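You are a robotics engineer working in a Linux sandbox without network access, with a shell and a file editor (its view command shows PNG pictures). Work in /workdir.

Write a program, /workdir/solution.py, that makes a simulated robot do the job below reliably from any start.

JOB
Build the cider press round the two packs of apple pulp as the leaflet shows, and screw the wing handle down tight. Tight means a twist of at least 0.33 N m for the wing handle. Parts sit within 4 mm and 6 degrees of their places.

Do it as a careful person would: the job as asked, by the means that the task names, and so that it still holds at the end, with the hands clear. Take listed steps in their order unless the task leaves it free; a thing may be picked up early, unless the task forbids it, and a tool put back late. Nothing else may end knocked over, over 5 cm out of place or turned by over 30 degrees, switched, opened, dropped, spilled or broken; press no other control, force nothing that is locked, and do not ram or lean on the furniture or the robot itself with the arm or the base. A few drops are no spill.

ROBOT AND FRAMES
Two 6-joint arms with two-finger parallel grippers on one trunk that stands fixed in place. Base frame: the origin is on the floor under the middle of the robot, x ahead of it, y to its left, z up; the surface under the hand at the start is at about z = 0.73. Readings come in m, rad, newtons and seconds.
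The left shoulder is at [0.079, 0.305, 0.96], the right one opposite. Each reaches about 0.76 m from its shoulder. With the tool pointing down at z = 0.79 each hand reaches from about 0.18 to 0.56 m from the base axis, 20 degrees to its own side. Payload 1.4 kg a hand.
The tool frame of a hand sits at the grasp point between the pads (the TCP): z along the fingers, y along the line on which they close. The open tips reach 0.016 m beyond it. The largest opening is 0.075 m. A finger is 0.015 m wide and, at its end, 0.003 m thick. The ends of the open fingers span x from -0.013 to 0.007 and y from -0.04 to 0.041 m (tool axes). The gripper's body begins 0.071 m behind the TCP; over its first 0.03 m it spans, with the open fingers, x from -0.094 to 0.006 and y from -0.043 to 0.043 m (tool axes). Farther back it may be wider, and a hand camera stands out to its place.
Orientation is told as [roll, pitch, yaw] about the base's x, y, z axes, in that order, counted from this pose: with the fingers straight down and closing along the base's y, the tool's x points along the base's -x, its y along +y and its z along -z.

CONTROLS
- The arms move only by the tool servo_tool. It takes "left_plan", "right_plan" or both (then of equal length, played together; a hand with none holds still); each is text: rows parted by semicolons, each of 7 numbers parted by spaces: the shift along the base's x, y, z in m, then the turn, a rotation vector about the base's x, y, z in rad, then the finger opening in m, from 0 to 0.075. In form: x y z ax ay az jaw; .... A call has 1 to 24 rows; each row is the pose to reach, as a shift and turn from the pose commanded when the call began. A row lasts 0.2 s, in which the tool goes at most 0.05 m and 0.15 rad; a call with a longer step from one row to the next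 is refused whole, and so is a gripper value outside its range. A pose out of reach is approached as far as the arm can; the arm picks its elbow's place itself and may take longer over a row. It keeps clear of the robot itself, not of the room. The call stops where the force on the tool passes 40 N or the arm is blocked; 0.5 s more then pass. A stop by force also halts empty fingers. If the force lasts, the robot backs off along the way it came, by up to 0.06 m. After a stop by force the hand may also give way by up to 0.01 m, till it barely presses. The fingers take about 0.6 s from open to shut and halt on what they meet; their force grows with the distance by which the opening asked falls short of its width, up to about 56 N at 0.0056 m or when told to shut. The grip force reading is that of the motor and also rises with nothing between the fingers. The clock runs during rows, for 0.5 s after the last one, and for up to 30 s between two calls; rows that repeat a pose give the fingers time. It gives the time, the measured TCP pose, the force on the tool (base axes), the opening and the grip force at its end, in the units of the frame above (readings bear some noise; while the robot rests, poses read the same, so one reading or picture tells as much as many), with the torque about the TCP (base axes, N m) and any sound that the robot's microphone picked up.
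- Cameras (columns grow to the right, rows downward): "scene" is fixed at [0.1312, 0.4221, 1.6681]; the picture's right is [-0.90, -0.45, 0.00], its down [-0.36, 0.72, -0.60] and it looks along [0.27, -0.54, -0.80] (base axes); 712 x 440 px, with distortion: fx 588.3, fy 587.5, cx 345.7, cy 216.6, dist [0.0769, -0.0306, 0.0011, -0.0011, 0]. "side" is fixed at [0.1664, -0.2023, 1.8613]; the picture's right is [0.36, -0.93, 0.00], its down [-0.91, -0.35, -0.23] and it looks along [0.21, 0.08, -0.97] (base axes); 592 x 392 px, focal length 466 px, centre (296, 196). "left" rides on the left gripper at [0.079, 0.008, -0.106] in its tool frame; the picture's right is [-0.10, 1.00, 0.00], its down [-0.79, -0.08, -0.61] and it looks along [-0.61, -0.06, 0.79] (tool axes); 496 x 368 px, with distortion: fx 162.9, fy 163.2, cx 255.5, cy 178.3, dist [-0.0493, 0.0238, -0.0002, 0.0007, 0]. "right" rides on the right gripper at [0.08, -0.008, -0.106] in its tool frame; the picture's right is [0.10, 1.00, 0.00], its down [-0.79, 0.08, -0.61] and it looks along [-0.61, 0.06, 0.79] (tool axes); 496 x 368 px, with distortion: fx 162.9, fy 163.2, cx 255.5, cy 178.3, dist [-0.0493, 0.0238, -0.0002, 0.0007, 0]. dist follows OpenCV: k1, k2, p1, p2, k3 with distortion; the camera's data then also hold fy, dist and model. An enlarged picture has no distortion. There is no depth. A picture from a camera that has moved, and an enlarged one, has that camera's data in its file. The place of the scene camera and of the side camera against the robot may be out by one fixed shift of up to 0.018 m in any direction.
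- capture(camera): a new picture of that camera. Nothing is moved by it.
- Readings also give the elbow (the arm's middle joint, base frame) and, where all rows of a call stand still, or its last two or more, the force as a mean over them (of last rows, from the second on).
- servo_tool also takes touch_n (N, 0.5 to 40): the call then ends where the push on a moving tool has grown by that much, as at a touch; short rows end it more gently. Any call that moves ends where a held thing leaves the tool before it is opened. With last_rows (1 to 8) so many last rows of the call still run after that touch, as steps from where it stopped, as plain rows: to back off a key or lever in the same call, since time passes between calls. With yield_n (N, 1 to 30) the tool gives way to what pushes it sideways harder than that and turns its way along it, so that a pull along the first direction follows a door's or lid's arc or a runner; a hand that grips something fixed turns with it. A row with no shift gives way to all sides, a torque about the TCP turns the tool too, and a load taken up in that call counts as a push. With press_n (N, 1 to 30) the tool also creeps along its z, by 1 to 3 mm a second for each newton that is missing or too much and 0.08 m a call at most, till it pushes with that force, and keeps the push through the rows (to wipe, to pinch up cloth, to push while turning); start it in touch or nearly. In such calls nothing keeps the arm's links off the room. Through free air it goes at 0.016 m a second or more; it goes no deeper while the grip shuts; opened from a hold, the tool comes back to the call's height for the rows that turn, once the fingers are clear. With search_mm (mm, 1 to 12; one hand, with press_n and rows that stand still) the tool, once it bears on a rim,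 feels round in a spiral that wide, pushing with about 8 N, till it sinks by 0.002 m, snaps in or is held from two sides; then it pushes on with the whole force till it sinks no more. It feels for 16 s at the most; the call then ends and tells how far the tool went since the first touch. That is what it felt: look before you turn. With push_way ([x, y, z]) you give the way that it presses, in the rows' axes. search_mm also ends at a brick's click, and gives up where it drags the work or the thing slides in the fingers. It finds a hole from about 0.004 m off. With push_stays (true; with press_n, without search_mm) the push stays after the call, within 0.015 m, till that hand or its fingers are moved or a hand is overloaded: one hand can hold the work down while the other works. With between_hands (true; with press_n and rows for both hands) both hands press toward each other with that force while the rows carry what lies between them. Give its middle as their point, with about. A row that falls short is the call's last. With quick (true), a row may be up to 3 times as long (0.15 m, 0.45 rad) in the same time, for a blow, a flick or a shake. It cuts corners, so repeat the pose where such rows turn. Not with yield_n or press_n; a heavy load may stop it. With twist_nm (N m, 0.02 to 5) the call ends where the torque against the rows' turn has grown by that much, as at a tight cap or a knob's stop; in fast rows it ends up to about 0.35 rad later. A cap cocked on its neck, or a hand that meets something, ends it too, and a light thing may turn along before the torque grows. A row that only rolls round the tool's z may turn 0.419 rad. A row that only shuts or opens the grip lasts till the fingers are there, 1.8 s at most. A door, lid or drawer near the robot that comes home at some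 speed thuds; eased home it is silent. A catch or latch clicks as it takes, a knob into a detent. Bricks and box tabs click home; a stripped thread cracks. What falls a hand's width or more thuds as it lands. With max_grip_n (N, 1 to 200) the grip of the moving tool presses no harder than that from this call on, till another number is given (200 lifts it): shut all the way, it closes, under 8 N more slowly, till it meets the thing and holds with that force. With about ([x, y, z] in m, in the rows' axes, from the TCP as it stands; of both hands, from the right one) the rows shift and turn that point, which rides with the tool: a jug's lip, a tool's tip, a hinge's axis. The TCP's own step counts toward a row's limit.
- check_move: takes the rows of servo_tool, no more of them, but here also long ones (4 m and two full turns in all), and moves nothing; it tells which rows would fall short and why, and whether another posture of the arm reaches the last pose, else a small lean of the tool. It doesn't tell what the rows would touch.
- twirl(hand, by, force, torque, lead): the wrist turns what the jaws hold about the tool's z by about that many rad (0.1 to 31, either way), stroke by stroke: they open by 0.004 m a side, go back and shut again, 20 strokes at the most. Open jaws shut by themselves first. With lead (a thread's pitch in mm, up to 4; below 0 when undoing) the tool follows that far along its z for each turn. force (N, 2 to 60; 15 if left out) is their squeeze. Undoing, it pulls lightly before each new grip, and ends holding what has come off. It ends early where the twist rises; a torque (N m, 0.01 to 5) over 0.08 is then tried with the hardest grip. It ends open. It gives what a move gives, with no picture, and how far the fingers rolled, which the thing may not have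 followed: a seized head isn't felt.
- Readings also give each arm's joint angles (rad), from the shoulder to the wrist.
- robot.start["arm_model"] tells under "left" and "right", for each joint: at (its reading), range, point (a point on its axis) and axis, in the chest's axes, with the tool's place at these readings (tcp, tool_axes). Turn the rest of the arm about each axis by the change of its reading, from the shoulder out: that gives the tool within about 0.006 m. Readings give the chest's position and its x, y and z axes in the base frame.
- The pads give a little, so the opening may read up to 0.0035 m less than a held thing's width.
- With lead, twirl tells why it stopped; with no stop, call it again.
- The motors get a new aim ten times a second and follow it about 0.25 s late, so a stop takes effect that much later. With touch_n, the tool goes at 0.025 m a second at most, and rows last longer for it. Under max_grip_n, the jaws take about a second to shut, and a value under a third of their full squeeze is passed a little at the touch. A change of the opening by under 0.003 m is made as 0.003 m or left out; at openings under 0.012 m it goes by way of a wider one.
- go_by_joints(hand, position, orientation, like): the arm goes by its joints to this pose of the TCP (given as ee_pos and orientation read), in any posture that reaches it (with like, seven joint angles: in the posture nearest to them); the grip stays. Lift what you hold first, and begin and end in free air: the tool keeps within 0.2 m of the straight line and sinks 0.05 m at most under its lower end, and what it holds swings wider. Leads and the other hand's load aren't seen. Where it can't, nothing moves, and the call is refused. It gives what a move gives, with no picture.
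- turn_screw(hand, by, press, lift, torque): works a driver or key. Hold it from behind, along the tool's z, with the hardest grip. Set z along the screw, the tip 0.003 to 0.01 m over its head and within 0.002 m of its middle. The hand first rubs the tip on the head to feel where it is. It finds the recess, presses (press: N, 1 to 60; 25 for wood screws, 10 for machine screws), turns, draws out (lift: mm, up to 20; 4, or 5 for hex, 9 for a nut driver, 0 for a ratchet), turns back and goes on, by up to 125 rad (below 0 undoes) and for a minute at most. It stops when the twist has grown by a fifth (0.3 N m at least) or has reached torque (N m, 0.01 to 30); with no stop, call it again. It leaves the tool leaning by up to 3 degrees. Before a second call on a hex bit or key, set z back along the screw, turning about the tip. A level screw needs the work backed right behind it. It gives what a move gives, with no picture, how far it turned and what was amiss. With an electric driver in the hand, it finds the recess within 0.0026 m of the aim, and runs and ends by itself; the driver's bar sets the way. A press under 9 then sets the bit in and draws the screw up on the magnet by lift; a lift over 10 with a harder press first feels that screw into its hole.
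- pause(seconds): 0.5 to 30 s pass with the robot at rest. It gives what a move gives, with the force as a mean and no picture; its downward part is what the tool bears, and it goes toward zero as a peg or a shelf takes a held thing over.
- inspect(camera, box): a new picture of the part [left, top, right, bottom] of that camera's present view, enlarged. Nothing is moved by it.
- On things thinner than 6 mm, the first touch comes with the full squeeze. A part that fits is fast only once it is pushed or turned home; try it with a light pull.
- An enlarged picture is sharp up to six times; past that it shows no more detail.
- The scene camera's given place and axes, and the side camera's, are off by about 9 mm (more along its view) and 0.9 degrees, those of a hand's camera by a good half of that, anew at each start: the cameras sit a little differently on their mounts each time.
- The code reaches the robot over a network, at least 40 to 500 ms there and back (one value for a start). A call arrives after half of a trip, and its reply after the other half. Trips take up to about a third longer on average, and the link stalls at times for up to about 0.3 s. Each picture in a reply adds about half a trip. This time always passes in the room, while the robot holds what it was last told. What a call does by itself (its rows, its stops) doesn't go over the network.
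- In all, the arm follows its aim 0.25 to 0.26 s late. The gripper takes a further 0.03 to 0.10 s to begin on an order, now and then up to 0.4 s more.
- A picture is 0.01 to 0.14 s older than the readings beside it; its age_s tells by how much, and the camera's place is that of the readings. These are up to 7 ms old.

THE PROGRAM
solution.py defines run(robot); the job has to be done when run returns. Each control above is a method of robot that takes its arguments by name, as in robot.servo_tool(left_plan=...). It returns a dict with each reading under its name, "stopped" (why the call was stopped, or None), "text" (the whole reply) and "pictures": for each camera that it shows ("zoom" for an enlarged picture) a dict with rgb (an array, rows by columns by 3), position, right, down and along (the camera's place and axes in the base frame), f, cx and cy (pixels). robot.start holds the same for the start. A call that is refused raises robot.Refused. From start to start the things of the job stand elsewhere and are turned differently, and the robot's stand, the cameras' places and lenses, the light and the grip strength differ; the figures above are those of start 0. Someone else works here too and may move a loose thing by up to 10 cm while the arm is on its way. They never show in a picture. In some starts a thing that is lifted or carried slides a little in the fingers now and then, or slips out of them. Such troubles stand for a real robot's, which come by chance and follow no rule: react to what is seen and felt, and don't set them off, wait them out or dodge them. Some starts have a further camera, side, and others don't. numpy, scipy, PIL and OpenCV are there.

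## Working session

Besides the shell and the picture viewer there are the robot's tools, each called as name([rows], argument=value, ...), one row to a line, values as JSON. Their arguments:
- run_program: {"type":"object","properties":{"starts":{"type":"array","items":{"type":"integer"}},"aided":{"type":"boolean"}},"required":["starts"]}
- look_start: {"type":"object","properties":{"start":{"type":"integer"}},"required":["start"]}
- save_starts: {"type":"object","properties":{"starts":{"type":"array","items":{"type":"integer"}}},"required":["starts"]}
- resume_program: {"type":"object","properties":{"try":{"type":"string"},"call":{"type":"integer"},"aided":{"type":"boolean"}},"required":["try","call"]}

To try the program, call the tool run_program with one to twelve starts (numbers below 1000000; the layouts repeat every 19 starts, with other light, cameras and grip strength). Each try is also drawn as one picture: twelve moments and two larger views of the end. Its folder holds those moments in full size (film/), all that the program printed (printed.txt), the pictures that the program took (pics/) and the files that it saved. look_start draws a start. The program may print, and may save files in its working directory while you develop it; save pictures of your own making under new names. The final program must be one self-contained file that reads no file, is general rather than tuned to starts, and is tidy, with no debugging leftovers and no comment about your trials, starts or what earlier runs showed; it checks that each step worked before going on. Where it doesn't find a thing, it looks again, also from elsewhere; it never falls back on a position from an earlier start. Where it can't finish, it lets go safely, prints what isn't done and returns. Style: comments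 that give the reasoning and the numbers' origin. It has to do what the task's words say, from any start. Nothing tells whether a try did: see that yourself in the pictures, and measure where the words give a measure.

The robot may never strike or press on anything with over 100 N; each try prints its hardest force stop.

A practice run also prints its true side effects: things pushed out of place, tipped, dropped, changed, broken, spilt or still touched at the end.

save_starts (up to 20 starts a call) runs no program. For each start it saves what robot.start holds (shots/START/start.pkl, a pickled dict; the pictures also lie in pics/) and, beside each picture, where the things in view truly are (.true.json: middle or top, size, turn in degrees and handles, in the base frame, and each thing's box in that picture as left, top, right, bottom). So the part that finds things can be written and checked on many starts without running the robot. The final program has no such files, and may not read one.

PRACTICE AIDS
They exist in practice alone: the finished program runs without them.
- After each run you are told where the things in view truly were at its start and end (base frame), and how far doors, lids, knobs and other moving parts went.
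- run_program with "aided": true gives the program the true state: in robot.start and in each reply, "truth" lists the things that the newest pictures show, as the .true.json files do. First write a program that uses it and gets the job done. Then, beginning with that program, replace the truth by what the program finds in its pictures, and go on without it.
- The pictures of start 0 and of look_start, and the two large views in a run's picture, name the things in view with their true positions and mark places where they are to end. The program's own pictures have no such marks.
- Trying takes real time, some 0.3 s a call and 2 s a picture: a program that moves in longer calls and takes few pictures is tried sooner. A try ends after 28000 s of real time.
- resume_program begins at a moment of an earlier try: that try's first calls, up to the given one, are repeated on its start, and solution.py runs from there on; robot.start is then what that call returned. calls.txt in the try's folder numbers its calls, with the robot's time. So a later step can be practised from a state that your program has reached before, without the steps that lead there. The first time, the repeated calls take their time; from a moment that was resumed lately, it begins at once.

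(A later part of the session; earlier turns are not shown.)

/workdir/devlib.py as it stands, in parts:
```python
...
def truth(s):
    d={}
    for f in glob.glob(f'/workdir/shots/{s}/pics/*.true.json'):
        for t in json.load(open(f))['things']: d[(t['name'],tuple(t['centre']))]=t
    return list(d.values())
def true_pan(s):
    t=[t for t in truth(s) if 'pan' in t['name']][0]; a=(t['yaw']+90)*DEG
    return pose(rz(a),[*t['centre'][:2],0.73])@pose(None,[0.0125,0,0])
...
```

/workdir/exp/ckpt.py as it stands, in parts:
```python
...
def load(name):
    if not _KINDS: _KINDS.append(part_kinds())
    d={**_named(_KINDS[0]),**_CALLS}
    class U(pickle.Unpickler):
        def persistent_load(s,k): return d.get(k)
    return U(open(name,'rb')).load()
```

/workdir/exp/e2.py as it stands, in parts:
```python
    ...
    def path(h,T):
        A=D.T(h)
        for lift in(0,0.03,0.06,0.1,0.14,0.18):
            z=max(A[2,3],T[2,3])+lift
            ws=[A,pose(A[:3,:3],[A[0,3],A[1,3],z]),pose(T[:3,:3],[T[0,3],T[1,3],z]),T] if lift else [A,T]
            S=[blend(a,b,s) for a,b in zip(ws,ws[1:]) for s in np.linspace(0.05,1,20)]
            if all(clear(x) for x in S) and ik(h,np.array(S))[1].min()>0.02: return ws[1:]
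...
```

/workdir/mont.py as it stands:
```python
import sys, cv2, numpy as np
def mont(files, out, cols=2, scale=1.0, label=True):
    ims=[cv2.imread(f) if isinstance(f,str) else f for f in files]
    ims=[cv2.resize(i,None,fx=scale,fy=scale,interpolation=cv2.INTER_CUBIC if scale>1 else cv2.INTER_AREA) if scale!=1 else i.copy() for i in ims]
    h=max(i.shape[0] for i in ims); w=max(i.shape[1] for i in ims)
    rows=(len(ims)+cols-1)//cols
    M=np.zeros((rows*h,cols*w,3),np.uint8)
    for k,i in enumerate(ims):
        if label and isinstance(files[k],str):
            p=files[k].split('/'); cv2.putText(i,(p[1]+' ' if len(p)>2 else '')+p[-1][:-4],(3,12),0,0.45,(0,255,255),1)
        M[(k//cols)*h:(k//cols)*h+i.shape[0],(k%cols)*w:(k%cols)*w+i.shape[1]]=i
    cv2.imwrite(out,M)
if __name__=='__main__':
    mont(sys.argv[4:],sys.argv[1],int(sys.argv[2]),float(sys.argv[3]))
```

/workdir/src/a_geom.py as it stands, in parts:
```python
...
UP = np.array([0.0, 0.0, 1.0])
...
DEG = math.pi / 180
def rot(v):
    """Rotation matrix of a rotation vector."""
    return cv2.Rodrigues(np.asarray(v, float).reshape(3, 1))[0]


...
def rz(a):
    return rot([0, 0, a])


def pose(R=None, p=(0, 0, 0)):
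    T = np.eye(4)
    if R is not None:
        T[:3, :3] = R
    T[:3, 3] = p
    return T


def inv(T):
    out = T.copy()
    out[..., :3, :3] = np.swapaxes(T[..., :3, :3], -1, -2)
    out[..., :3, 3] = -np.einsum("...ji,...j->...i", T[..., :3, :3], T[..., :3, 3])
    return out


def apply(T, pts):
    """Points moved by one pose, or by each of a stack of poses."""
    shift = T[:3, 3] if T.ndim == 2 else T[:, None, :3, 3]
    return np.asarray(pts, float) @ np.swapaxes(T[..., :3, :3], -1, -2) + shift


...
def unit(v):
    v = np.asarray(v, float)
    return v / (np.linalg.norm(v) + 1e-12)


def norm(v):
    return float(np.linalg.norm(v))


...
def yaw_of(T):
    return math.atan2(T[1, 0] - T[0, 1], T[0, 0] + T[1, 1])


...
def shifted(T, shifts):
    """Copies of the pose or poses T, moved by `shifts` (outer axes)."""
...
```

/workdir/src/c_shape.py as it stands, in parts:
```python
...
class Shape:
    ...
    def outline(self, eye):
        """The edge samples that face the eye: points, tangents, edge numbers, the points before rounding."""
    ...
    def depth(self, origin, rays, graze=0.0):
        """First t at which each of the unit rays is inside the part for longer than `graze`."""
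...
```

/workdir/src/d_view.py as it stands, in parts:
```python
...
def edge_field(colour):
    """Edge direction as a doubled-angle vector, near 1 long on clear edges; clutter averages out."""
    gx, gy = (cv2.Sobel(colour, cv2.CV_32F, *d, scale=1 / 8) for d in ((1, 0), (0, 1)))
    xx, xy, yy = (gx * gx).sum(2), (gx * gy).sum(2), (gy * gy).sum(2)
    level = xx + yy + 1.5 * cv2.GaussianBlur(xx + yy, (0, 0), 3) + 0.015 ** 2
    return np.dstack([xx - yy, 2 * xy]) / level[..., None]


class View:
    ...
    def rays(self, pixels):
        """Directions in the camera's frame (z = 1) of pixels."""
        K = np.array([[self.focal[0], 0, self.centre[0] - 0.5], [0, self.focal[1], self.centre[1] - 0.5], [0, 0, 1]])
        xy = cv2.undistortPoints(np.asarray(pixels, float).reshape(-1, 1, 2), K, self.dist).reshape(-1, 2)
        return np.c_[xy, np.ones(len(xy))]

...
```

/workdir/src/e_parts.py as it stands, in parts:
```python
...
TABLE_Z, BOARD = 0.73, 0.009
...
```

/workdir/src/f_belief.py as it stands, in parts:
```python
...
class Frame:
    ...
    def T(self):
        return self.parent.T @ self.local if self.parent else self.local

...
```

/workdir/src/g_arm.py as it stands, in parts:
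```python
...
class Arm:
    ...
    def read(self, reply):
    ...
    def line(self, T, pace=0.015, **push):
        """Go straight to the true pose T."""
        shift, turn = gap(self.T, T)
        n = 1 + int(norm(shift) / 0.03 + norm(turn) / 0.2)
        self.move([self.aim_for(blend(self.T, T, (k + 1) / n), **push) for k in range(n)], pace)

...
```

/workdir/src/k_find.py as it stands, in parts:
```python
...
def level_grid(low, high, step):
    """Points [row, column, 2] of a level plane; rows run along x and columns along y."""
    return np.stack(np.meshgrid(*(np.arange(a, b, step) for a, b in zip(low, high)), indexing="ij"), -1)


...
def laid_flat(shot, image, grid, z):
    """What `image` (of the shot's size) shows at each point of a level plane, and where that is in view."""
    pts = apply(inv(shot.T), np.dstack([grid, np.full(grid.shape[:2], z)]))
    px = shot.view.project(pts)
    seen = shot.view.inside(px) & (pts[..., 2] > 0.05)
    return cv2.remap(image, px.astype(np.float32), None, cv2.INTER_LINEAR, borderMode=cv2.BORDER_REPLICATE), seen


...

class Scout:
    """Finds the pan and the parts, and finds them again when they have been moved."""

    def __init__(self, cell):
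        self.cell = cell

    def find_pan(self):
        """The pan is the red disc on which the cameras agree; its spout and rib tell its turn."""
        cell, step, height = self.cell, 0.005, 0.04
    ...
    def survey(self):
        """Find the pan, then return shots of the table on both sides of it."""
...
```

run_program(starts=[0,4,7,10,17,13])

```text
start 0: the program ran to its end; ended at 92 s after 51 calls; force stops 0; side effects: none; picture: runs/012_start0/film.png
truly, at the start (base frame, m): press pan middle [0.519, -0.228, 0.838], turned -84.0 degrees; oak stave middle [0.621, 0.115, 0.796], turned -93.0 degrees; oak stave middle [0.616, 0.026, 0.796], turned -93.0 degrees; oak stave middle [0.566, 0.118, 0.796], turned -93.0 degrees; oak stave middle [0.561, 0.028, 0.796], turned -93.0 degrees; oak stave middle [0.511, 0.121, 0.796], turned -93.0 degrees; oak stave middle [0.506, 0.031, 0.796], turned -93.0 degrees; oak stave middle [0.456, 0.124, 0.796], turned -93.0 degrees; oak stave middle [0.451, 0.034, 0.796], turned -93.0 degrees; pack of apple pulp middle [0.314, 0.134, 0.751], turned 141.0 degrees; half round plate middle [0.463, -0.452, 0.757], turned -90.0 degrees; pack of apple pulp middle [0.309, -0.078, 0.75], turned 132.0 degrees; half round plate middle [0.462, -0.564, 0.757], turned -90.0 degrees; basket hoop middle [0.576, -0.478, 0.759], turned -90.0 degrees; bridge block middle [0.593, -0.591, 0.751], turned -90.0 degrees; thrust collar middle [0.351, -0.62, 0.743], turned -43.0 degrees
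truly, at the end (base frame, m): press pan middle [0.519, -0.228, 0.838], turned -84.0 degrees; oak stave middle [0.621, 0.115, 0.796], turned -93.0 degrees; oak stave middle [0.616, 0.026, 0.796], turned -93.0 degrees; oak stave middle [0.566, 0.118, 0.796], turned -93.0 degrees; oak stave middle [0.561, 0.028, 0.796], turned -93.0 degrees; oak stave middle [0.511, 0.121, 0.796], turned -93.0 degrees; oak stave middle [0.506, 0.031, 0.796], turned -93.0 degrees; oak stave middle [0.456, 0.124, 0.796], turned -93.0 degrees; oak stave middle [0.451, 0.034, 0.796], turned -93.0 degrees; pack of apple pulp middle [0.314, 0.134, 0.751], turned 141.0 degrees; half round plate middle [0.463, -0.452, 0.757], turned -90.0 degrees; pack of apple pulp middle [0.309, -0.078, 0.75], turned 132.0 degrees; half round plate middle [0.462, -0.564, 0.757], turned -90.0 degrees; basket hoop middle [0.576, -0.478, 0.759], turned -90.0 degrees; bridge block middle [0.593, -0.591, 0.751], turned -90.0 degrees; thrust collar middle [0.351, -0.62, 0.743], turned -43.0 degrees
pan off [-0.9 -0.4 -0.3] -0.02 10

start 4: the program ran to its end; ended at 82 s after 52 calls; force stops 0; side effects: none; picture: runs/012_start4/film.png
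truly, at the start (base frame, m): press pan middle [0.524, 0.025, 0.838], turned -83.0 degrees; oak stave middle [0.621, 0.383, 0.796], turned -87.0 degrees; oak stave middle [0.625, 0.293, 0.796], turned -87.0 degrees; oak stave middle [0.566, 0.381, 0.796], turned -87.0 degrees; oak stave middle [0.57, 0.291, 0.796], turned -87.0 degrees; oak stave middle [0.511, 0.378, 0.796], turned -87.0 degrees; oak stave middle [0.515, 0.288, 0.796], turned -87.0 degrees; oak stave middle [0.456, 0.376, 0.796], turned -87.0 degrees; oak stave middle [0.46, 0.286, 0.796], turned -87.0 degrees; pack of apple pulp middle [0.38, 0.398, 0.786], turned -140.0 degrees; half round plate middle [0.45, -0.197, 0.757], turned -90.0 degrees; pack of apple pulp middle [0.297, 0.293, 0.75], turned -117.0 degrees; half round plate middle [0.449, -0.309, 0.757], turned -90.0 degrees; basket hoop middle [0.563, -0.223, 0.759], turned -90.0 degrees; bridge block middle [0.58, -0.336, 0.751], turned -90.0 degrees; thrust collar middle [0.34, -0.343, 0.745], turned -164.0 degrees
truly, at the end (base frame, m): press pan middle [0.524, 0.025, 0.838], turned -83.0 degrees; oak stave middle [0.621, 0.383, 0.796], turned -87.0 degrees; oak stave middle [0.625, 0.293, 0.796], turned -87.0 degrees; oak stave middle [0.566, 0.381, 0.796], turned -87.0 degrees; oak stave middle [0.57, 0.291, 0.796], turned -87.0 degrees; oak stave middle [0.511, 0.378, 0.796], turned -87.0 degrees; oak stave middle [0.515, 0.288, 0.796], turned -87.0 degrees; oak stave middle [0.456, 0.376, 0.796], turned -87.0 degrees; oak stave middle [0.46, 0.286, 0.796], turned -87.0 degrees; pack of apple pulp middle [0.38, 0.398, 0.786], turned -140.0 degrees; half round plate middle [0.45, -0.197, 0.757], turned -90.0 degrees;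 pack of apple pulp middle [0.297, 0.293, 0.75], turned -117.0 degrees; half round plate middle [0.449, -0.309, 0.757], turned -90.0 degrees; basket hoop middle [0.563, -0.223, 0.759], turned -90.0 degrees; bridge block middle [0.58, -0.336, 0.751], turned -90.0 degrees; thrust collar middle [0.34, -0.343, 0.745], turned -164.0 degrees
pan off [-0.9  4.6 -0.2] 0.05 10

start 7: the program ran to its end; ended at 62 s after 49 calls; force stops 0; side effects: none; picture: runs/012_start7/film.png
truly, at the start (base frame, m): press pan middle [0.461, 0.147, 0.838], turned -83.0 degrees; oak stave middle [0.577, 0.465, 0.796], turned -93.0 degrees; oak stave middle [0.572, 0.375, 0.796], turned -93.0 degrees; oak stave middle [0.522, 0.468, 0.796], turned -93.0 degrees; oak stave middle [0.517, 0.378, 0.796], turned -93.0 degrees; oak stave middle [0.467, 0.471, 0.796], turned -93.0 degrees; oak stave middle [0.462, 0.381, 0.796], turned -93.0 degrees; oak stave middle [0.412, 0.473, 0.796], turned -93.0 degrees; oak stave middle [0.407, 0.384, 0.796], turned -93.0 degrees; pack of apple pulp middle [0.352, 0.488, 0.786], turned -93.0 degrees; half round plate middle [0.406, -0.072, 0.757], turned -85.0 degrees; pack of apple pulp middle [0.269, 0.338, 0.751], turned 152.0 degrees; half round plate middle [0.416, -0.183, 0.757], turned -85.0 degrees; basket hoop middle [0.522, -0.087, 0.759], turned -85.0 degrees; bridge block middle [0.549, -0.198, 0.751], turned -85.0 degrees; thrust collar middle [0.349, -0.184, 0.746], turned -47.0 degrees
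truly, at the end (base frame, m): press pan middle [0.461, 0.147, 0.838], turned -83.0 degrees; oak stave middle [0.577, 0.465, 0.796], turned -93.0 degrees; oak stave middle [0.572, 0.375, 0.796], turned -93.0 degrees; oak stave middle [0.522, 0.468, 0.796], turned -93.0 degrees; oak stave middle [0.517, 0.378, 0.796], turned -93.0 degrees; oak stave middle [0.467, 0.471, 0.796], turned -93.0 degrees; oak stave middle [0.462, 0.381, 0.796], turned -93.0 degrees; oak stave middle [0.412, 0.473, 0.796], turned -93.0 degrees; oak stave middle [0.407, 0.384, 0.796], turned -93.0 degrees; pack of apple pulp middle [0.352, 0.488, 0.786], turned -93.0 degrees; half round plate middle [0.406, -0.072, 0.757], turned -85.0 degrees; pack of apple pulp middle [0.269, 0.338, 0.751], turned 152.0 degrees; half round plate middle [0.416, -0.183, 0.757], turned -85.0 degrees; basket hoop middle [0.522, -0.087, 0.759], turned -85.0 degrees; bridge block middle [0.549, -0.198, 0.751], turned -85.0 degrees; thrust collar middle [0.349, -0.184, 0.746], turned -47.0 degrees
pan off [ 7.2 -6.6  0.1] -0.07 10

start 10: the program ran to its end; ended at 81 s after 51 calls; force stops 0; side effects: none; picture: runs/012_start10/film.png
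truly, at the start (base frame, m): press pan middle [0.534, -0.251, 0.838], turned -89.0 degrees; oak stave middle [0.624, 0.149, 0.796], turned -89.0 degrees; oak stave middle [0.625, 0.059, 0.796], turned -89.0 degrees; oak stave middle [0.569, 0.149, 0.796], turned -89.0 degrees; oak stave middle [0.57, 0.059, 0.796], turned -89.0 degrees; oak stave middle [0.514, 0.148, 0.796], turned -89.0 degrees; oak stave middle [0.515, 0.058, 0.796], turned -89.0 degrees; oak stave middle [0.459, 0.148, 0.796], turned -89.0 degrees; oak stave middle [0.46, 0.058, 0.796], turned -89.0 degrees; pack of apple pulp middle [0.386, 0.176, 0.786], turned 121.0 degrees; half round plate middle [0.435, -0.444, 0.757], turned -88.0 degrees; pack of apple pulp middle [0.392, -0.022, 0.785], turned 57.0 degrees; half round plate middle [0.425, -0.597, 0.757], turned -91.0 degrees; basket hoop middle [0.55, -0.466, 0.759], turned -88.0 degrees; bridge block middle [0.571, -0.578, 0.751], turned -88.0 degrees; thrust collar middle [0.341, -0.579, 0.746], turned 110.0 degrees
truly, at the end (base frame, m): press pan middle [0.534, -0.251, 0.838], turned -89.0 degrees; oak stave middle [0.624, 0.149, 0.796], turned -89.0 degrees; oak stave middle [0.625, 0.059, 0.796], turned -89.0 degrees; oak stave middle [0.569, 0.149, 0.796], turned -89.0 degrees; oak stave middle [0.57, 0.059, 0.796], turned -89.0 degrees; oak stave middle [0.514, 0.148, 0.796], turned -89.0 degrees; oak stave middle [0.515, 0.058, 0.796], turned -89.0 degrees; oak stave middle [0.459, 0.148, 0.796], turned -89.0 degrees; oak stave middle [0.46, 0.058, 0.796], turned -89.0 degrees; pack of apple pulp middle [0.386, 0.176, 0.786], turned 121.0 degrees; half round plate middle [0.435, -0.444, 0.757], turned -88.0 degrees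; pack of apple pulp middle [0.392, -0.022, 0.785], turned 57.0 degrees; half round plate middle [0.425, -0.597, 0.757], turned -91.0 degrees; basket hoop middle [0.55, -0.466, 0.759], turned -88.0 degrees; bridge block middle [0.571, -0.578, 0.751], turned -88.0 degrees; thrust collar middle [0.341, -0.579, 0.746], turned 110.0 degrees
pan off [ 0.1  0.5 -0.2] 0.22 10

start 17: the program ran to its end; ended at 85 s after 48 calls; force stops 0; side effects: none; picture: runs/012_start17/film.png
truly, at the start (base frame, m): press pan middle [0.453, -0.068, 0.838], turned -80.0 degrees; oak stave middle [0.562, 0.293, 0.796], turned -87.0 degrees; oak stave middle [0.567, 0.203, 0.796], turned -87.0 degrees; oak stave middle [0.508, 0.29, 0.796], turned -87.0 degrees; oak stave middle [0.512, 0.2, 0.796], turned -87.0 degrees; oak stave middle [0.453, 0.287, 0.796], turned -87.0 degrees; oak stave middle [0.457, 0.197, 0.796], turned -87.0 degrees; oak stave middle [0.398, 0.284, 0.796], turned -87.0 degrees; oak stave middle [0.402, 0.194, 0.796], turned -87.0 degrees; pack of apple pulp middle [0.302, 0.324, 0.786], turned -44.0 degrees; half round plate middle [0.394, -0.301, 0.757], turned -87.0 degrees; pack of apple pulp middle [0.342, 0.18, 0.786], turned -87.0 degrees; half round plate middle [0.399, -0.413, 0.757], turned -87.0 degrees; basket hoop middle [0.526, -0.302, 0.759], turned 87.0 degrees; bridge block middle [0.531, -0.434, 0.751], turned -87.0 degrees; thrust collar middle [0.305, -0.424, 0.746], turned 126.0 degrees
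truly, at the end (base frame, m): press pan middle [0.453, -0.068, 0.838], turned -80.0 degrees; oak stave middle [0.562, 0.293, 0.796], turned -87.0 degrees; oak stave middle [0.567, 0.203, 0.796], turned -87.0 degrees; oak stave middle [0.508, 0.29, 0.796], turned -87.0 degrees; oak stave middle [0.512, 0.2, 0.796], turned -87.0 degrees; oak stave middle [0.453, 0.287, 0.796], turned -87.0 degrees; oak stave middle [0.457, 0.197, 0.796], turned -87.0 degrees; oak stave middle [0.398, 0.284, 0.796], turned -87.0 degrees; oak stave middle [0.402, 0.194, 0.796], turned -87.0 degrees; pack of apple pulp middle [0.302, 0.324, 0.786], turned -44.0 degrees; half round plate middle [0.394, -0.301, 0.757], turned -87.0 degrees; pack of apple pulp middle [0.342, 0.18, 0.786], turned -87.0 degrees; half round plate middle [0.399, -0.413, 0.757], turned -87.0 degrees; basket hoop middle [0.526, -0.302, 0.759], turned 87.0 degrees; bridge block middle [0.531, -0.434, 0.751], turned -87.0 degrees; thrust collar middle [0.305, -0.424, 0.746], turned 126.0 degrees
pan off [0.  5.3 0. ] 0.05 10

start 13: the program ran to its end; ended at 70 s after 50 calls; force stops 0; side effects: none; picture: runs/012_start13/film.png
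truly, at the start (base frame, m): press pan middle [0.502, 0.196, 0.838], turned -92.0 degrees; oak stave middle [0.63, 0.54, 0.796], turned -89.0 degrees; oak stave middle [0.631, 0.45, 0.796], turned -89.0 degrees; oak stave middle [0.575, 0.539, 0.796], turned -89.0 degrees; oak stave middle [0.576, 0.449, 0.796], turned -89.0 degrees; oak stave middle [0.52, 0.538, 0.796], turned -89.0 degrees; oak stave middle [0.521, 0.448, 0.796], turned -89.0 degrees; oak stave middle [0.465, 0.537, 0.796], turned -89.0 degrees; oak stave middle [0.466, 0.447, 0.796], turned -89.0 degrees; pack of apple pulp middle [0.392, 0.55, 0.786], turned 93.0 degrees; half round plate middle [0.468, -0.033, 0.757], turned -89.0 degrees; pack of apple pulp middle [0.406, 0.435, 0.786], turned -89.0 degrees; half round plate middle [0.442, -0.201, 0.757], turned 162.0 degrees; basket hoop middle [0.582, -0.058, 0.759], turned -89.0 degrees; bridge block middle [0.6, -0.171, 0.751], turned -89.0 degrees; thrust collar middle [0.388, -0.113, 0.746], turned -164.0 degrees
truly, at the end (base frame, m): press pan middle [0.502, 0.196, 0.838], turned -92.0 degrees; oak stave middle [0.63, 0.54, 0.796], turned -89.0 degrees; oak stave middle [0.631, 0.45, 0.796], turned -89.0 degrees; oak stave middle [0.575, 0.539, 0.796], turned -89.0 degrees; oak stave middle [0.576, 0.449, 0.796], turned -89.0 degrees; oak stave middle [0.52, 0.538, 0.796], turned -89.0 degrees; oak stave middle [0.521, 0.448, 0.796], turned -89.0 degrees; oak stave middle [0.465, 0.537, 0.796], turned -89.0 degrees; oak stave middle [0.466, 0.447, 0.796], turned -89.0 degrees; pack of apple pulp middle [0.392, 0.55, 0.786], turned 93.0 degrees; half round plate middle [0.468, -0.033, 0.757], turned -89.0 degrees; pack of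 apple pulp middle [0.406, 0.435, 0.786], turned -89.0 degrees; half round plate middle [0.442, -0.201, 0.757], turned 162.0 degrees; basket hoop middle [0.582, -0.058, 0.759], turned -89.0 degrees; bridge block middle [0.6, -0.171, 0.751], turned -89.0 degrees; thrust collar middle [0.388, -0.113, 0.746], turned -164.0 degrees
pan off [-4.2  5.1 -0. ] -0.12 10
```

```bash
cd /workdir; for s in 0 4; do cut -c1-110 runs/012_start$s/log.txt; done
```

```text
 12   see 9 scene pan q0.72 n190 s6 [ 3.2 -7.7 12.2] [-1.02 -0.52  6.95] 
 12   see 10 right pan q0.68 n187 s7 [ 2.8 16.3  4. ] [ 1.67 -1.41  0.84] 
 12   see 11 left pan q0.66 n186 s3 [ 3.  -4.2 10.2] [-1.33  1.02  0.08] 
 12   see 12 side pan q0.75 n184 s2 [-0.9 -8.2  3.4] [-0.05 -0.33 -1.  ] 
 13   see 13 scene leaflet q0.65 n27 s1 [12.6  3.   0.5] [-0.06  0.68 -0.23] 
 14   see 14 side leaflet q0.56 n25 s2 [-0.6  0.8  0.5] [-0.07  0.35  0.29] 
 16   see 16 left pan q0.64 n188 s2 [  6.6 -10.7  14.8] [-1.62 -0.34  0.66] 
 20   see 20 left pan q0.57 n186 s2 [ 5.1 -3.4  7.4] [-0.57 -0.59  0.1 ] 
 23   see 23 left pan q0.70 n190 s1 [-0.2 -2.6  1.3] [-0.18  0.08 -0.08] 
 26   see 26 left pan q0.75 n186 s2 [-0.4  2.1  2.3] [-0.02 -0.01  0.12] 
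 30   see 30 left pan q0.72 n182 s2 [-2.8 -0.1 -0.3] [-0.05  0.36 -0.2 ] 
 32   see 32 left pan q0.71 n185 s1 [ 0.1  0.8 -0.2] [ 0.08  0.06 -0.02] 
 34   see 34 right pan q0.70 n191 s6 [ -4.4   5.5 -10.5] [0.29 1.51 0.16] 
 39   see 39 right pan q0.72 n150 s6 [-0.3  3.8  0.2] [-0.15 -0.33  0.52] 
 42   see 42 right pan q0.68 n190 s5 [-1.4 -3.2 -3.4] [-0.83  0.3   0.14] 
 45   see 45 right pan q0.76 n180 s1 [ 1.7 -1.1  1. ] [-0.08 -0.23  0.  ] 
 48   see 48 right pan q0.74 n188 s2 [2.9 1.7 0.7] [ 0.12 -0.29 -0.06] 
 51   see 51 right pan q0.74 n188 s7 [-0.7 -4.1  0.2] [-0.18  0.   -0.08] 
 12   see 9 scene pan q0.73 n190 s9 [ 2.   7.5 19.4] [-0.32 -0.88  7.11] 
 12   see 10 right pan q0.65 n190 s10 [ 4.  23.6 -1.5] [-0.64 -0.21  1.21] 
 12   see 11 left pan q0.71 n189 s5 [ 3.9 -5.4 10.2] [-1.05 -1.48  1.65] 
 12   see 12 side pan q0.75 n190 s3 [ 5.  -0.9 16.9] [ 0.07 -0.56  0.39] 
 13   see 13 scene leaflet q0.64 n30 s3 [10.6  8.7  0.6] [-0.05  2.43  1.66] 
 14   see 14 side leaflet q0.64 n30 s3 [-0.5 -1.1  0.7] [-0.03 -0.83 -0.06] 
 16   see 16 left pan q0.67 n189 s3 [-2.8  2.  -2.1] [ 0.39  0.68 -0.11] 
 21   see 21 left pan q0.72 n190 s1 [-0.6 -2.6 -0. ] [-0.15  0.06 -0.13] 
 24   see 24 left pan q0.67 n188 s2 [ 3.5  1.6 -0.1] [ 0.08 -0.31  0.23] 
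 27   see 27 left pan q0.76 n172 s2 [-1.8 -2.6  1.3] [-0.36  0.09 -0.1 ] 
 30   see 30 left pan q0.77 n184 s1 [-1.1 -1.1  0. ] [-0.14  0.03  0.04] 
 33   see 33 left pan q0.75 n185 s2 [-0.   0.9 -0.7] [0.03 0.24 0.13] 
 35   see 35 right pan q0.61 n189 s2 [ 1.8 -3.1 -2.4] [-0.33 -0.3   0.1 ] 
 39   see 39 right pan q0.74 n189 s5 [-3.5 15.9  6.2] [ 1.7  -0.17  0.22] 
 43   see 43 right pan q0.65 n191 s1 [ 1.  -2.   0.7] [-0.25 -0.17 -0.13] 
 46   see 46 right pan q0.74 n184 s5 [-4.1  3.2 -2.4] [0.29 0.53 0.19] 
 49   see 49 right pan q0.74 n179 s6 [-1.1  2.9  1.2] [ 0.13 -0.2   0.07] 
 52   see 52 right pan q0.71 n185 s1 [-0.9 -1.  -0.7] [-0.08  0.06 -0.07] 
```

```bash
cd /workdir
python3 - <<'E'
p='/workdir/src/k_find.py'; s=open(p).read()
s=s.replace('''class Scout:''','''def resting(shape, up):
    """The pose of a shape on level ground at the origin, with its own direction `up` pointing up."""
    up = unit(up)
    R = rot(unit(np.cross(up, UP) + [1e-9, 0, 0]) * math.acos(up[2]))
    pts = shape.points @ R.T
    return pose(R, -np.r_[(R @ shape.middle)[:2], pts[:, 2].min()])


class Relief:
    """The level edges on which several shots agree, layer by layer over a piece of the table.

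    An edge that lies in a layer falls on the same line from every camera; all others are scattered.
    """

    STEP, LAYER = 0.0025, 0.003

    def __init__(self, cell, shots, low, high):
        self.shots, self.grid, self.layers = shots, level_grid(low, high, self.STEP), {}
        self.images = []
        for shot in shots:
            view = shot.view
            px = level_grid((4, 4), (view.height, view.width), 8)[..., ::-1]
            hidden = cell.hidden(shot, apply(shot.T, 1.5 * view.rays(px))).reshape(px.shape[:2])
            free = cv2.resize(cv2.erode(np.float32(~hidden), None), (view.width, view.height))
            self.images.append(np.dstack([view.colour, free]))

    def layer(self, k):
        if k not in self.layers:
            total, count = 0, 1.0
            for shot, image in zip(self.shots, self.images):
                flat, seen = laid_flat(shot, image, self.grid, TABLE_Z + k * self.LAYER)
                seen = np.float32(seen) * flat[..., 3]
                total, count = total + edge_field(flat[..., :3].copy()) * seen[..., None], count + seen
            self.layers[k] = cv2.split(cv2.GaussianBlur(total / count[..., None], (0, 0), 0.7))
        return self.layers[k]

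    def search(self, shape, rests, span, count):
        """The best `count` poses of a shape in any of its `rests`, turned about the vertical by up to `span`."""
        best, poses = np.full(self.grid.shape[:2], -1, np.float32), []
        which = np.zeros(best.shape, int)
        for rest in rests:
            eye = apply(inv(rest), [0, 0, 50])
            points, tangents, _, sharp = shape.outline(eye)
            ranges = np.linalg.norm(sharp - eye, axis=1)
            shown = shape.depth(eye, (sharp - eye) / ranges[:, None], 0.0006) > ranges - 0.0012
            points, tangents = apply(rest, points), tangents @ rest[:3, :3].T
            pick = np.nonzero(shown & (np.abs(tangents[:, 2]) < 0.6))[0]
            pick = pick[np.linspace(0, len(pick) - 1, min(len(pick), 90)).astype(int)]
            points, angles = points[pick], np.arctan2(tangents[pick, 1], tangents[pick, 0])
            layers = [self.layer(round((z - TABLE_Z) / self.LAYER)) for z in points[:, 2]]
            for yaw in np.linspace(0, span, math.ceil(span * np.linalg.norm(points[:, :2], axis=1).max() / 0.005), False):
                score = np.zeros_like(best)
                for (i, j), angle, layer in zip(np.round(points @ rz(-yaw)[:, :2] / self.STEP).astype(int), angles, layers):
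                    here = np.s_[max(-i, 0):len(best) - max(i, 0), max(-j, 0):best.shape[1] - max(j, 0)]
                    there = np.s_[max(i, 0):len(best) - max(-i, 0), max(j, 0):best.shape[1] - max(-j, 0)]
                    score[here] += math.cos(2 * (angle + yaw)) * layer[0][there] - math.sin(2 * (angle + yaw)) * layer[1][there]
                score /= len(points)
                which[score > best] = len(poses)
                best = np.maximum(best, score)
                poses.append(pose(rz(yaw)) @ rest)
        found = []
        for _ in range(count):
            at = np.unravel_index(best.argmax(), best.shape)
            found.append((float(best[at]), shifted(poses[which[at]], [*self.grid[at], 0])))
            best[np.linalg.norm(self.grid - self.grid[at], axis=2) < 0.012] = -1
        return found


class Scout:''')
open(p,'w').write(s)
E
cat > /tmp/d1.py <<'E'
import sys,time; sys.path.insert(0,'/workdir')
from devlib import *
s=int(sys.argv[1]); c,shots=load(glob.glob(f'runs/012_start{s}/survey.pkl')[0]); m=c.pan.T[:3,3]
t0=time.time(); rel=Relief(c,shots,m[:2]-[.33,.56],m[:2]+[.25,.62]); print('relief',time.time()-t0)
def rests(sh,ups,zs=(0,BOARD)): return [shifted(resting(sh,u),[0,0,TABLE_Z+z]) for u in ups for z in zs]
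off=c.pan.T[:3,3]-true_pan(s)[:3,3]
print([(t['name'][-5:],np.round(np.array(t['centre'][:2])+off[:2],3).tolist(),t['yaw'],t['tilt']) for t in truth(s) if 'stave' not in t['name']])
for name,ups,span,zs in (('rack',[UP],2*np.pi,[0]),('board',[UP],np.pi,[0]),('hoop',[UP],np.pi,None),('block',[UP],np.pi,None),('plate',[UP],2*np.pi,None),('wing',[UP],np.pi,None),('collar',[UP],0.01,None),('collar',[[.4,0,1]],2*np.pi,[0]),('pack',[UP],2*np.pi,None),('pack',[[1,0,0],[-1,0,0]],np.pi,[0]),('stave',[UP],np.pi,[BOARD])):
    sh=c.kinds[name].shape; t0=time.time(); f=rel.search(sh,rests(sh,ups,zs or (0,BOARD)),span,10 if name=='stave' else 4)
    print(name,'%.1fs'%(time.time()-t0),' | '.join('%.2f %s %d'%(v,np.round(apply(T,sh.middle),3),yaw_of(T)/DEG) for v,T in f))
ims=[]
for k in (3,6,11,34,41):
    L=rel.layer(k); ims.append(np.clip(np.hypot(*L)*600,0,255).astype(np.uint8)[::-1,::-1])
cv2.imwrite('/tmp/m.png',cv2.resize(np.vstack(ims[:3]),None,fx=1.6,fy=1.6))
E
cd /workdir; python3 /tmp/d1.py 0; python3 /tmp/d1.py 4
```

```text
relief 0.06882667541503906
[('s pan', [0.518, -0.228], -84.0, 0), (' pulp', [0.313, 0.134], 141.0, 90), ('plate', [0.462, -0.452], -90.0, 0), (' pulp', [0.308, -0.078], 132.0, 90), ('plate', [0.461, -0.564], -90.0, 0), (' hoop', [0.575, -0.478], -90.0, 0), ('block', [0.592, -0.591], -90.0, 0), ('ollar', [0.35, -0.62], -43.0, 21)]
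rack 2.6s 0.14 [0.503 0.078 0.741] 176 | 0.14 [0.531 0.075 0.741] 176 | 0.14 [ 0.511 -0.515  0.741] 180 | 0.13 [0.443 0.08  0.741] -3
board 1.1s 0.19 [ 0.491 -0.515  0.735] 0 | 0.18 [ 0.563 -0.257  0.735] 90 | 0.18 [ 0.521 -0.515  0.735] 0 | 0.18 [0.518 0.07  0.735] 176
hoop 2.3s 0.26 [ 0.576 -0.477  0.76 ] 0 | 0.21 [ 0.583 -0.487  0.751] 176 | 0.19 [ 0.563 -0.475  0.751] 113 | 0.18 [ 0.588 -0.475  0.751] 91
block 0.8s 0.24 [ 0.593 -0.592  0.751] 0 | 0.15 [ 0.456 -0.452  0.742] 87 | 0.14 [ 0.581 -0.592  0.751] 0 | 0.14 [ 0.333 -0.06   0.751] 133
plate 1.9s 0.27 [ 0.461 -0.565  0.758] 0 | 0.24 [ 0.461 -0.452  0.758] 0 | 0.19 [ 0.461 -0.552  0.758] 0 | 0.18 [ 0.463 -0.577  0.749] 0
wing 0.6s 0.19 [ 0.383 -0.477  0.754] 11 | 0.09 [ 0.386 -0.49   0.745] 11 | 0.09 [0.451 0.058 0.745] 174 | 0.08 [ 0.411 -0.24   0.754] 145
collar 0.0s 0.13 [ 0.351 -0.622  0.737] 0 | 0.12 [ 0.418 -0.245  0.746] 0 | 0.09 [0.506 0.225 0.737] 0 | 0.09 [ 0.371 -0.407  0.737] 0
collar 0.5s 0.20 [ 0.351 -0.622  0.744] 13 | 0.10 [ 0.413 -0.245  0.744] 180 | 0.10 [ 0.706 -0.415  0.744] -138 | 0.09 [0.308 0.183 0.744] 83
pack 2.0s 0.15 [0.288 0.353 0.786] 0 | 0.14 [0.288 0.365 0.777] 0 | 0.13 [ 0.248 -0.17   0.786] 180 | 0.13 [0.288 0.34  0.786] 0
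pack 1.0s 0.36 [ 0.308 -0.077  0.75 ] 43 | 0.25 [0.308 0.138 0.75 ] 140 | 0.19 [ 0.323 -0.095  0.75 ] 39 | 0.18 [ 0.298 -0.067  0.75 ] 131
stave 0.5s 0.19 [0.621 0.115 0.797] 0 | 0.19 [0.506 0.033 0.797] 0 | 0.18 [0.451 0.035 0.797] 0 | 0.16 [0.616 0.028 0.797] 0 | 0.16 [0.511 0.123 0.797] 0 | 0.16 [0.561 0.028 0.797] 0 | 0.15 [0.566 0.118 0.797] 0 | 0.15 [0.456 0.125 0.797] 0 | 0.14 [ 0.311 -0.197  0.797] 0 | 0.14 [ 0.311 -0.222  0.797] 0
relief 0.05404925346374512
[('s pan', [0.523, 0.03], -83.0, 0), (' pulp', [0.379, 0.403], -140.0, 0), ('plate', [0.449, -0.192], -90.0, 0), (' pulp', [0.296, 0.298], -117.0, 90), ('plate', [0.448, -0.304], -90.0, 0), (' hoop', [0.562, -0.218], -90.0, 0), ('block', [0.579, -0.331], -90.0, 0), ('ollar', [0.339, -0.338], -164.0, 28)]
rack 2.5s 0.14 [ 0.495 -0.249  0.741] 180 | 0.13 [0.51  0.341 0.741] 3 | 0.12 [0.533 0.341 0.741] -176 | 0.12 [0.48  0.339 0.741] 3
board 1.2s 0.18 [ 0.56  -0.254  0.735] 0 | 0.17 [ 0.508 -0.254  0.735] 0 | 0.17 [0.568 0.004 0.735] 91 | 0.16 [ 0.548 -0.229  0.735] 90
hoop 2.4s 0.27 [ 0.56  -0.219  0.76 ] 168 | 0.19 [ 0.57  -0.211  0.751] 139 | 0.18 [ 0.573 -0.224  0.751] 80 | 0.17 [ 0.563 -0.239  0.751] 121
block 0.8s 0.20 [ 0.578 -0.331  0.751] 0 | 0.15 [ 0.428 -0.009  0.742] 98 | 0.14 [0.42  0.046 0.742] 92 | 0.14 [0.515 0.021 0.751] 98
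plate 2.0s 0.25 [ 0.445 -0.191  0.758] 0 | 0.24 [ 0.445 -0.304  0.758] 0 | 0.19 [ 0.593 -0.204  0.758] 26 | 0.18 [ 0.598 -0.216  0.758] 5
wing 0.7s 0.19 [ 0.345 -0.164  0.754] 69 | 0.10 [0.418 0.014 0.754] 40 | 0.09 [ 0.348 -0.151  0.745] 69 | 0.08 [0.445 0.336 0.745] 0
collar 0.0s 0.18 [ 0.338 -0.339  0.737] 0 | 0.12 [0.423 0.019 0.746] 0 | 0.09 [ 0.35  -0.161  0.737] 0 | 0.08 [ 0.49  -0.151  0.737] 0
collar 0.5s 0.25 [ 0.338 -0.339  0.744] 0 | 0.12 [0.423 0.024 0.744] 83 | 0.12 [ 0.425 -0.014  0.744] 69 | 0.10 [ 0.615 -0.334  0.744] -13
pack 2.1s 0.20 [0.378 0.404 0.786] -50 | 0.13 [0.385 0.414 0.786] -39 | 0.12 [0.635 0.021 0.786] 180 | 0.12 [0.365 0.396 0.786] -78
pack 1.0s 0.27 [0.295 0.299 0.75 ] 153 | 0.17 [ 0.573 -0.319  0.75 ] 0 | 0.17 [ 0.323 -0.274  0.75 ] 92 | 0.17 [ 0.323 -0.286  0.75 ] 92
stave 0.5s 0.22 [0.513 0.294 0.797] 0 | 0.20 [0.458 0.291 0.797] 0 | 0.17 [0.618 0.389 0.797] 0 | 0.16 [0.623 0.299 0.797] 0 | 0.15 [0.568 0.296 0.797] 0 | 0.15 [0.565 0.386 0.797] 0 | 0.15 [0.51  0.384 0.797] 0 | 0.15 [0.453 0.381 0.797] 0 | 0.14 [0.473 0.301 0.797] 0 | 0.14 [ 0.575 -0.211  0.797] 0
```

```bash
cd /workdir && cat > /tmp/d2.py <<'E'
import sys,time; sys.path.insert(0,'/workdir')
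from devlib import *
ims=[]
for s in (0,4,7,10,13,17):
    c,shots=load(glob.glob(f'runs/012_start{s}/survey.pkl')[0]); m=c.pan.T[:3,3]
    grid=level_grid(m[:2]+[-.3,-.52],m[:2]+[.22,-.08],0.001); acc=[]
    for sh in shots[5:]:
        im,seen=laid_flat(sh,sh.view.rgb[:,:,::-1].astype(np.float32),grid,0.739); im[~seen]=np.nan; acc.append(im)
    im=np.nan_to_num(np.nanmedian(acc,0)).astype(np.uint8)[::-1,::-1].copy()
    for k in range(0,520,50): cv2.line(im,(0,k),(8,k),(0,255,255)); cv2.line(im,(k,0),(k,8),(0,255,255))
    ims.append(im[:520,:440])
cv2.imwrite('/tmp/m.png',np.vstack([np.hstack(ims[:3]),np.hstack(ims[3:])]))
E
python3 /tmp/d2.py 2>&1 | grep -v -i warn
```

```text
(no output)
```

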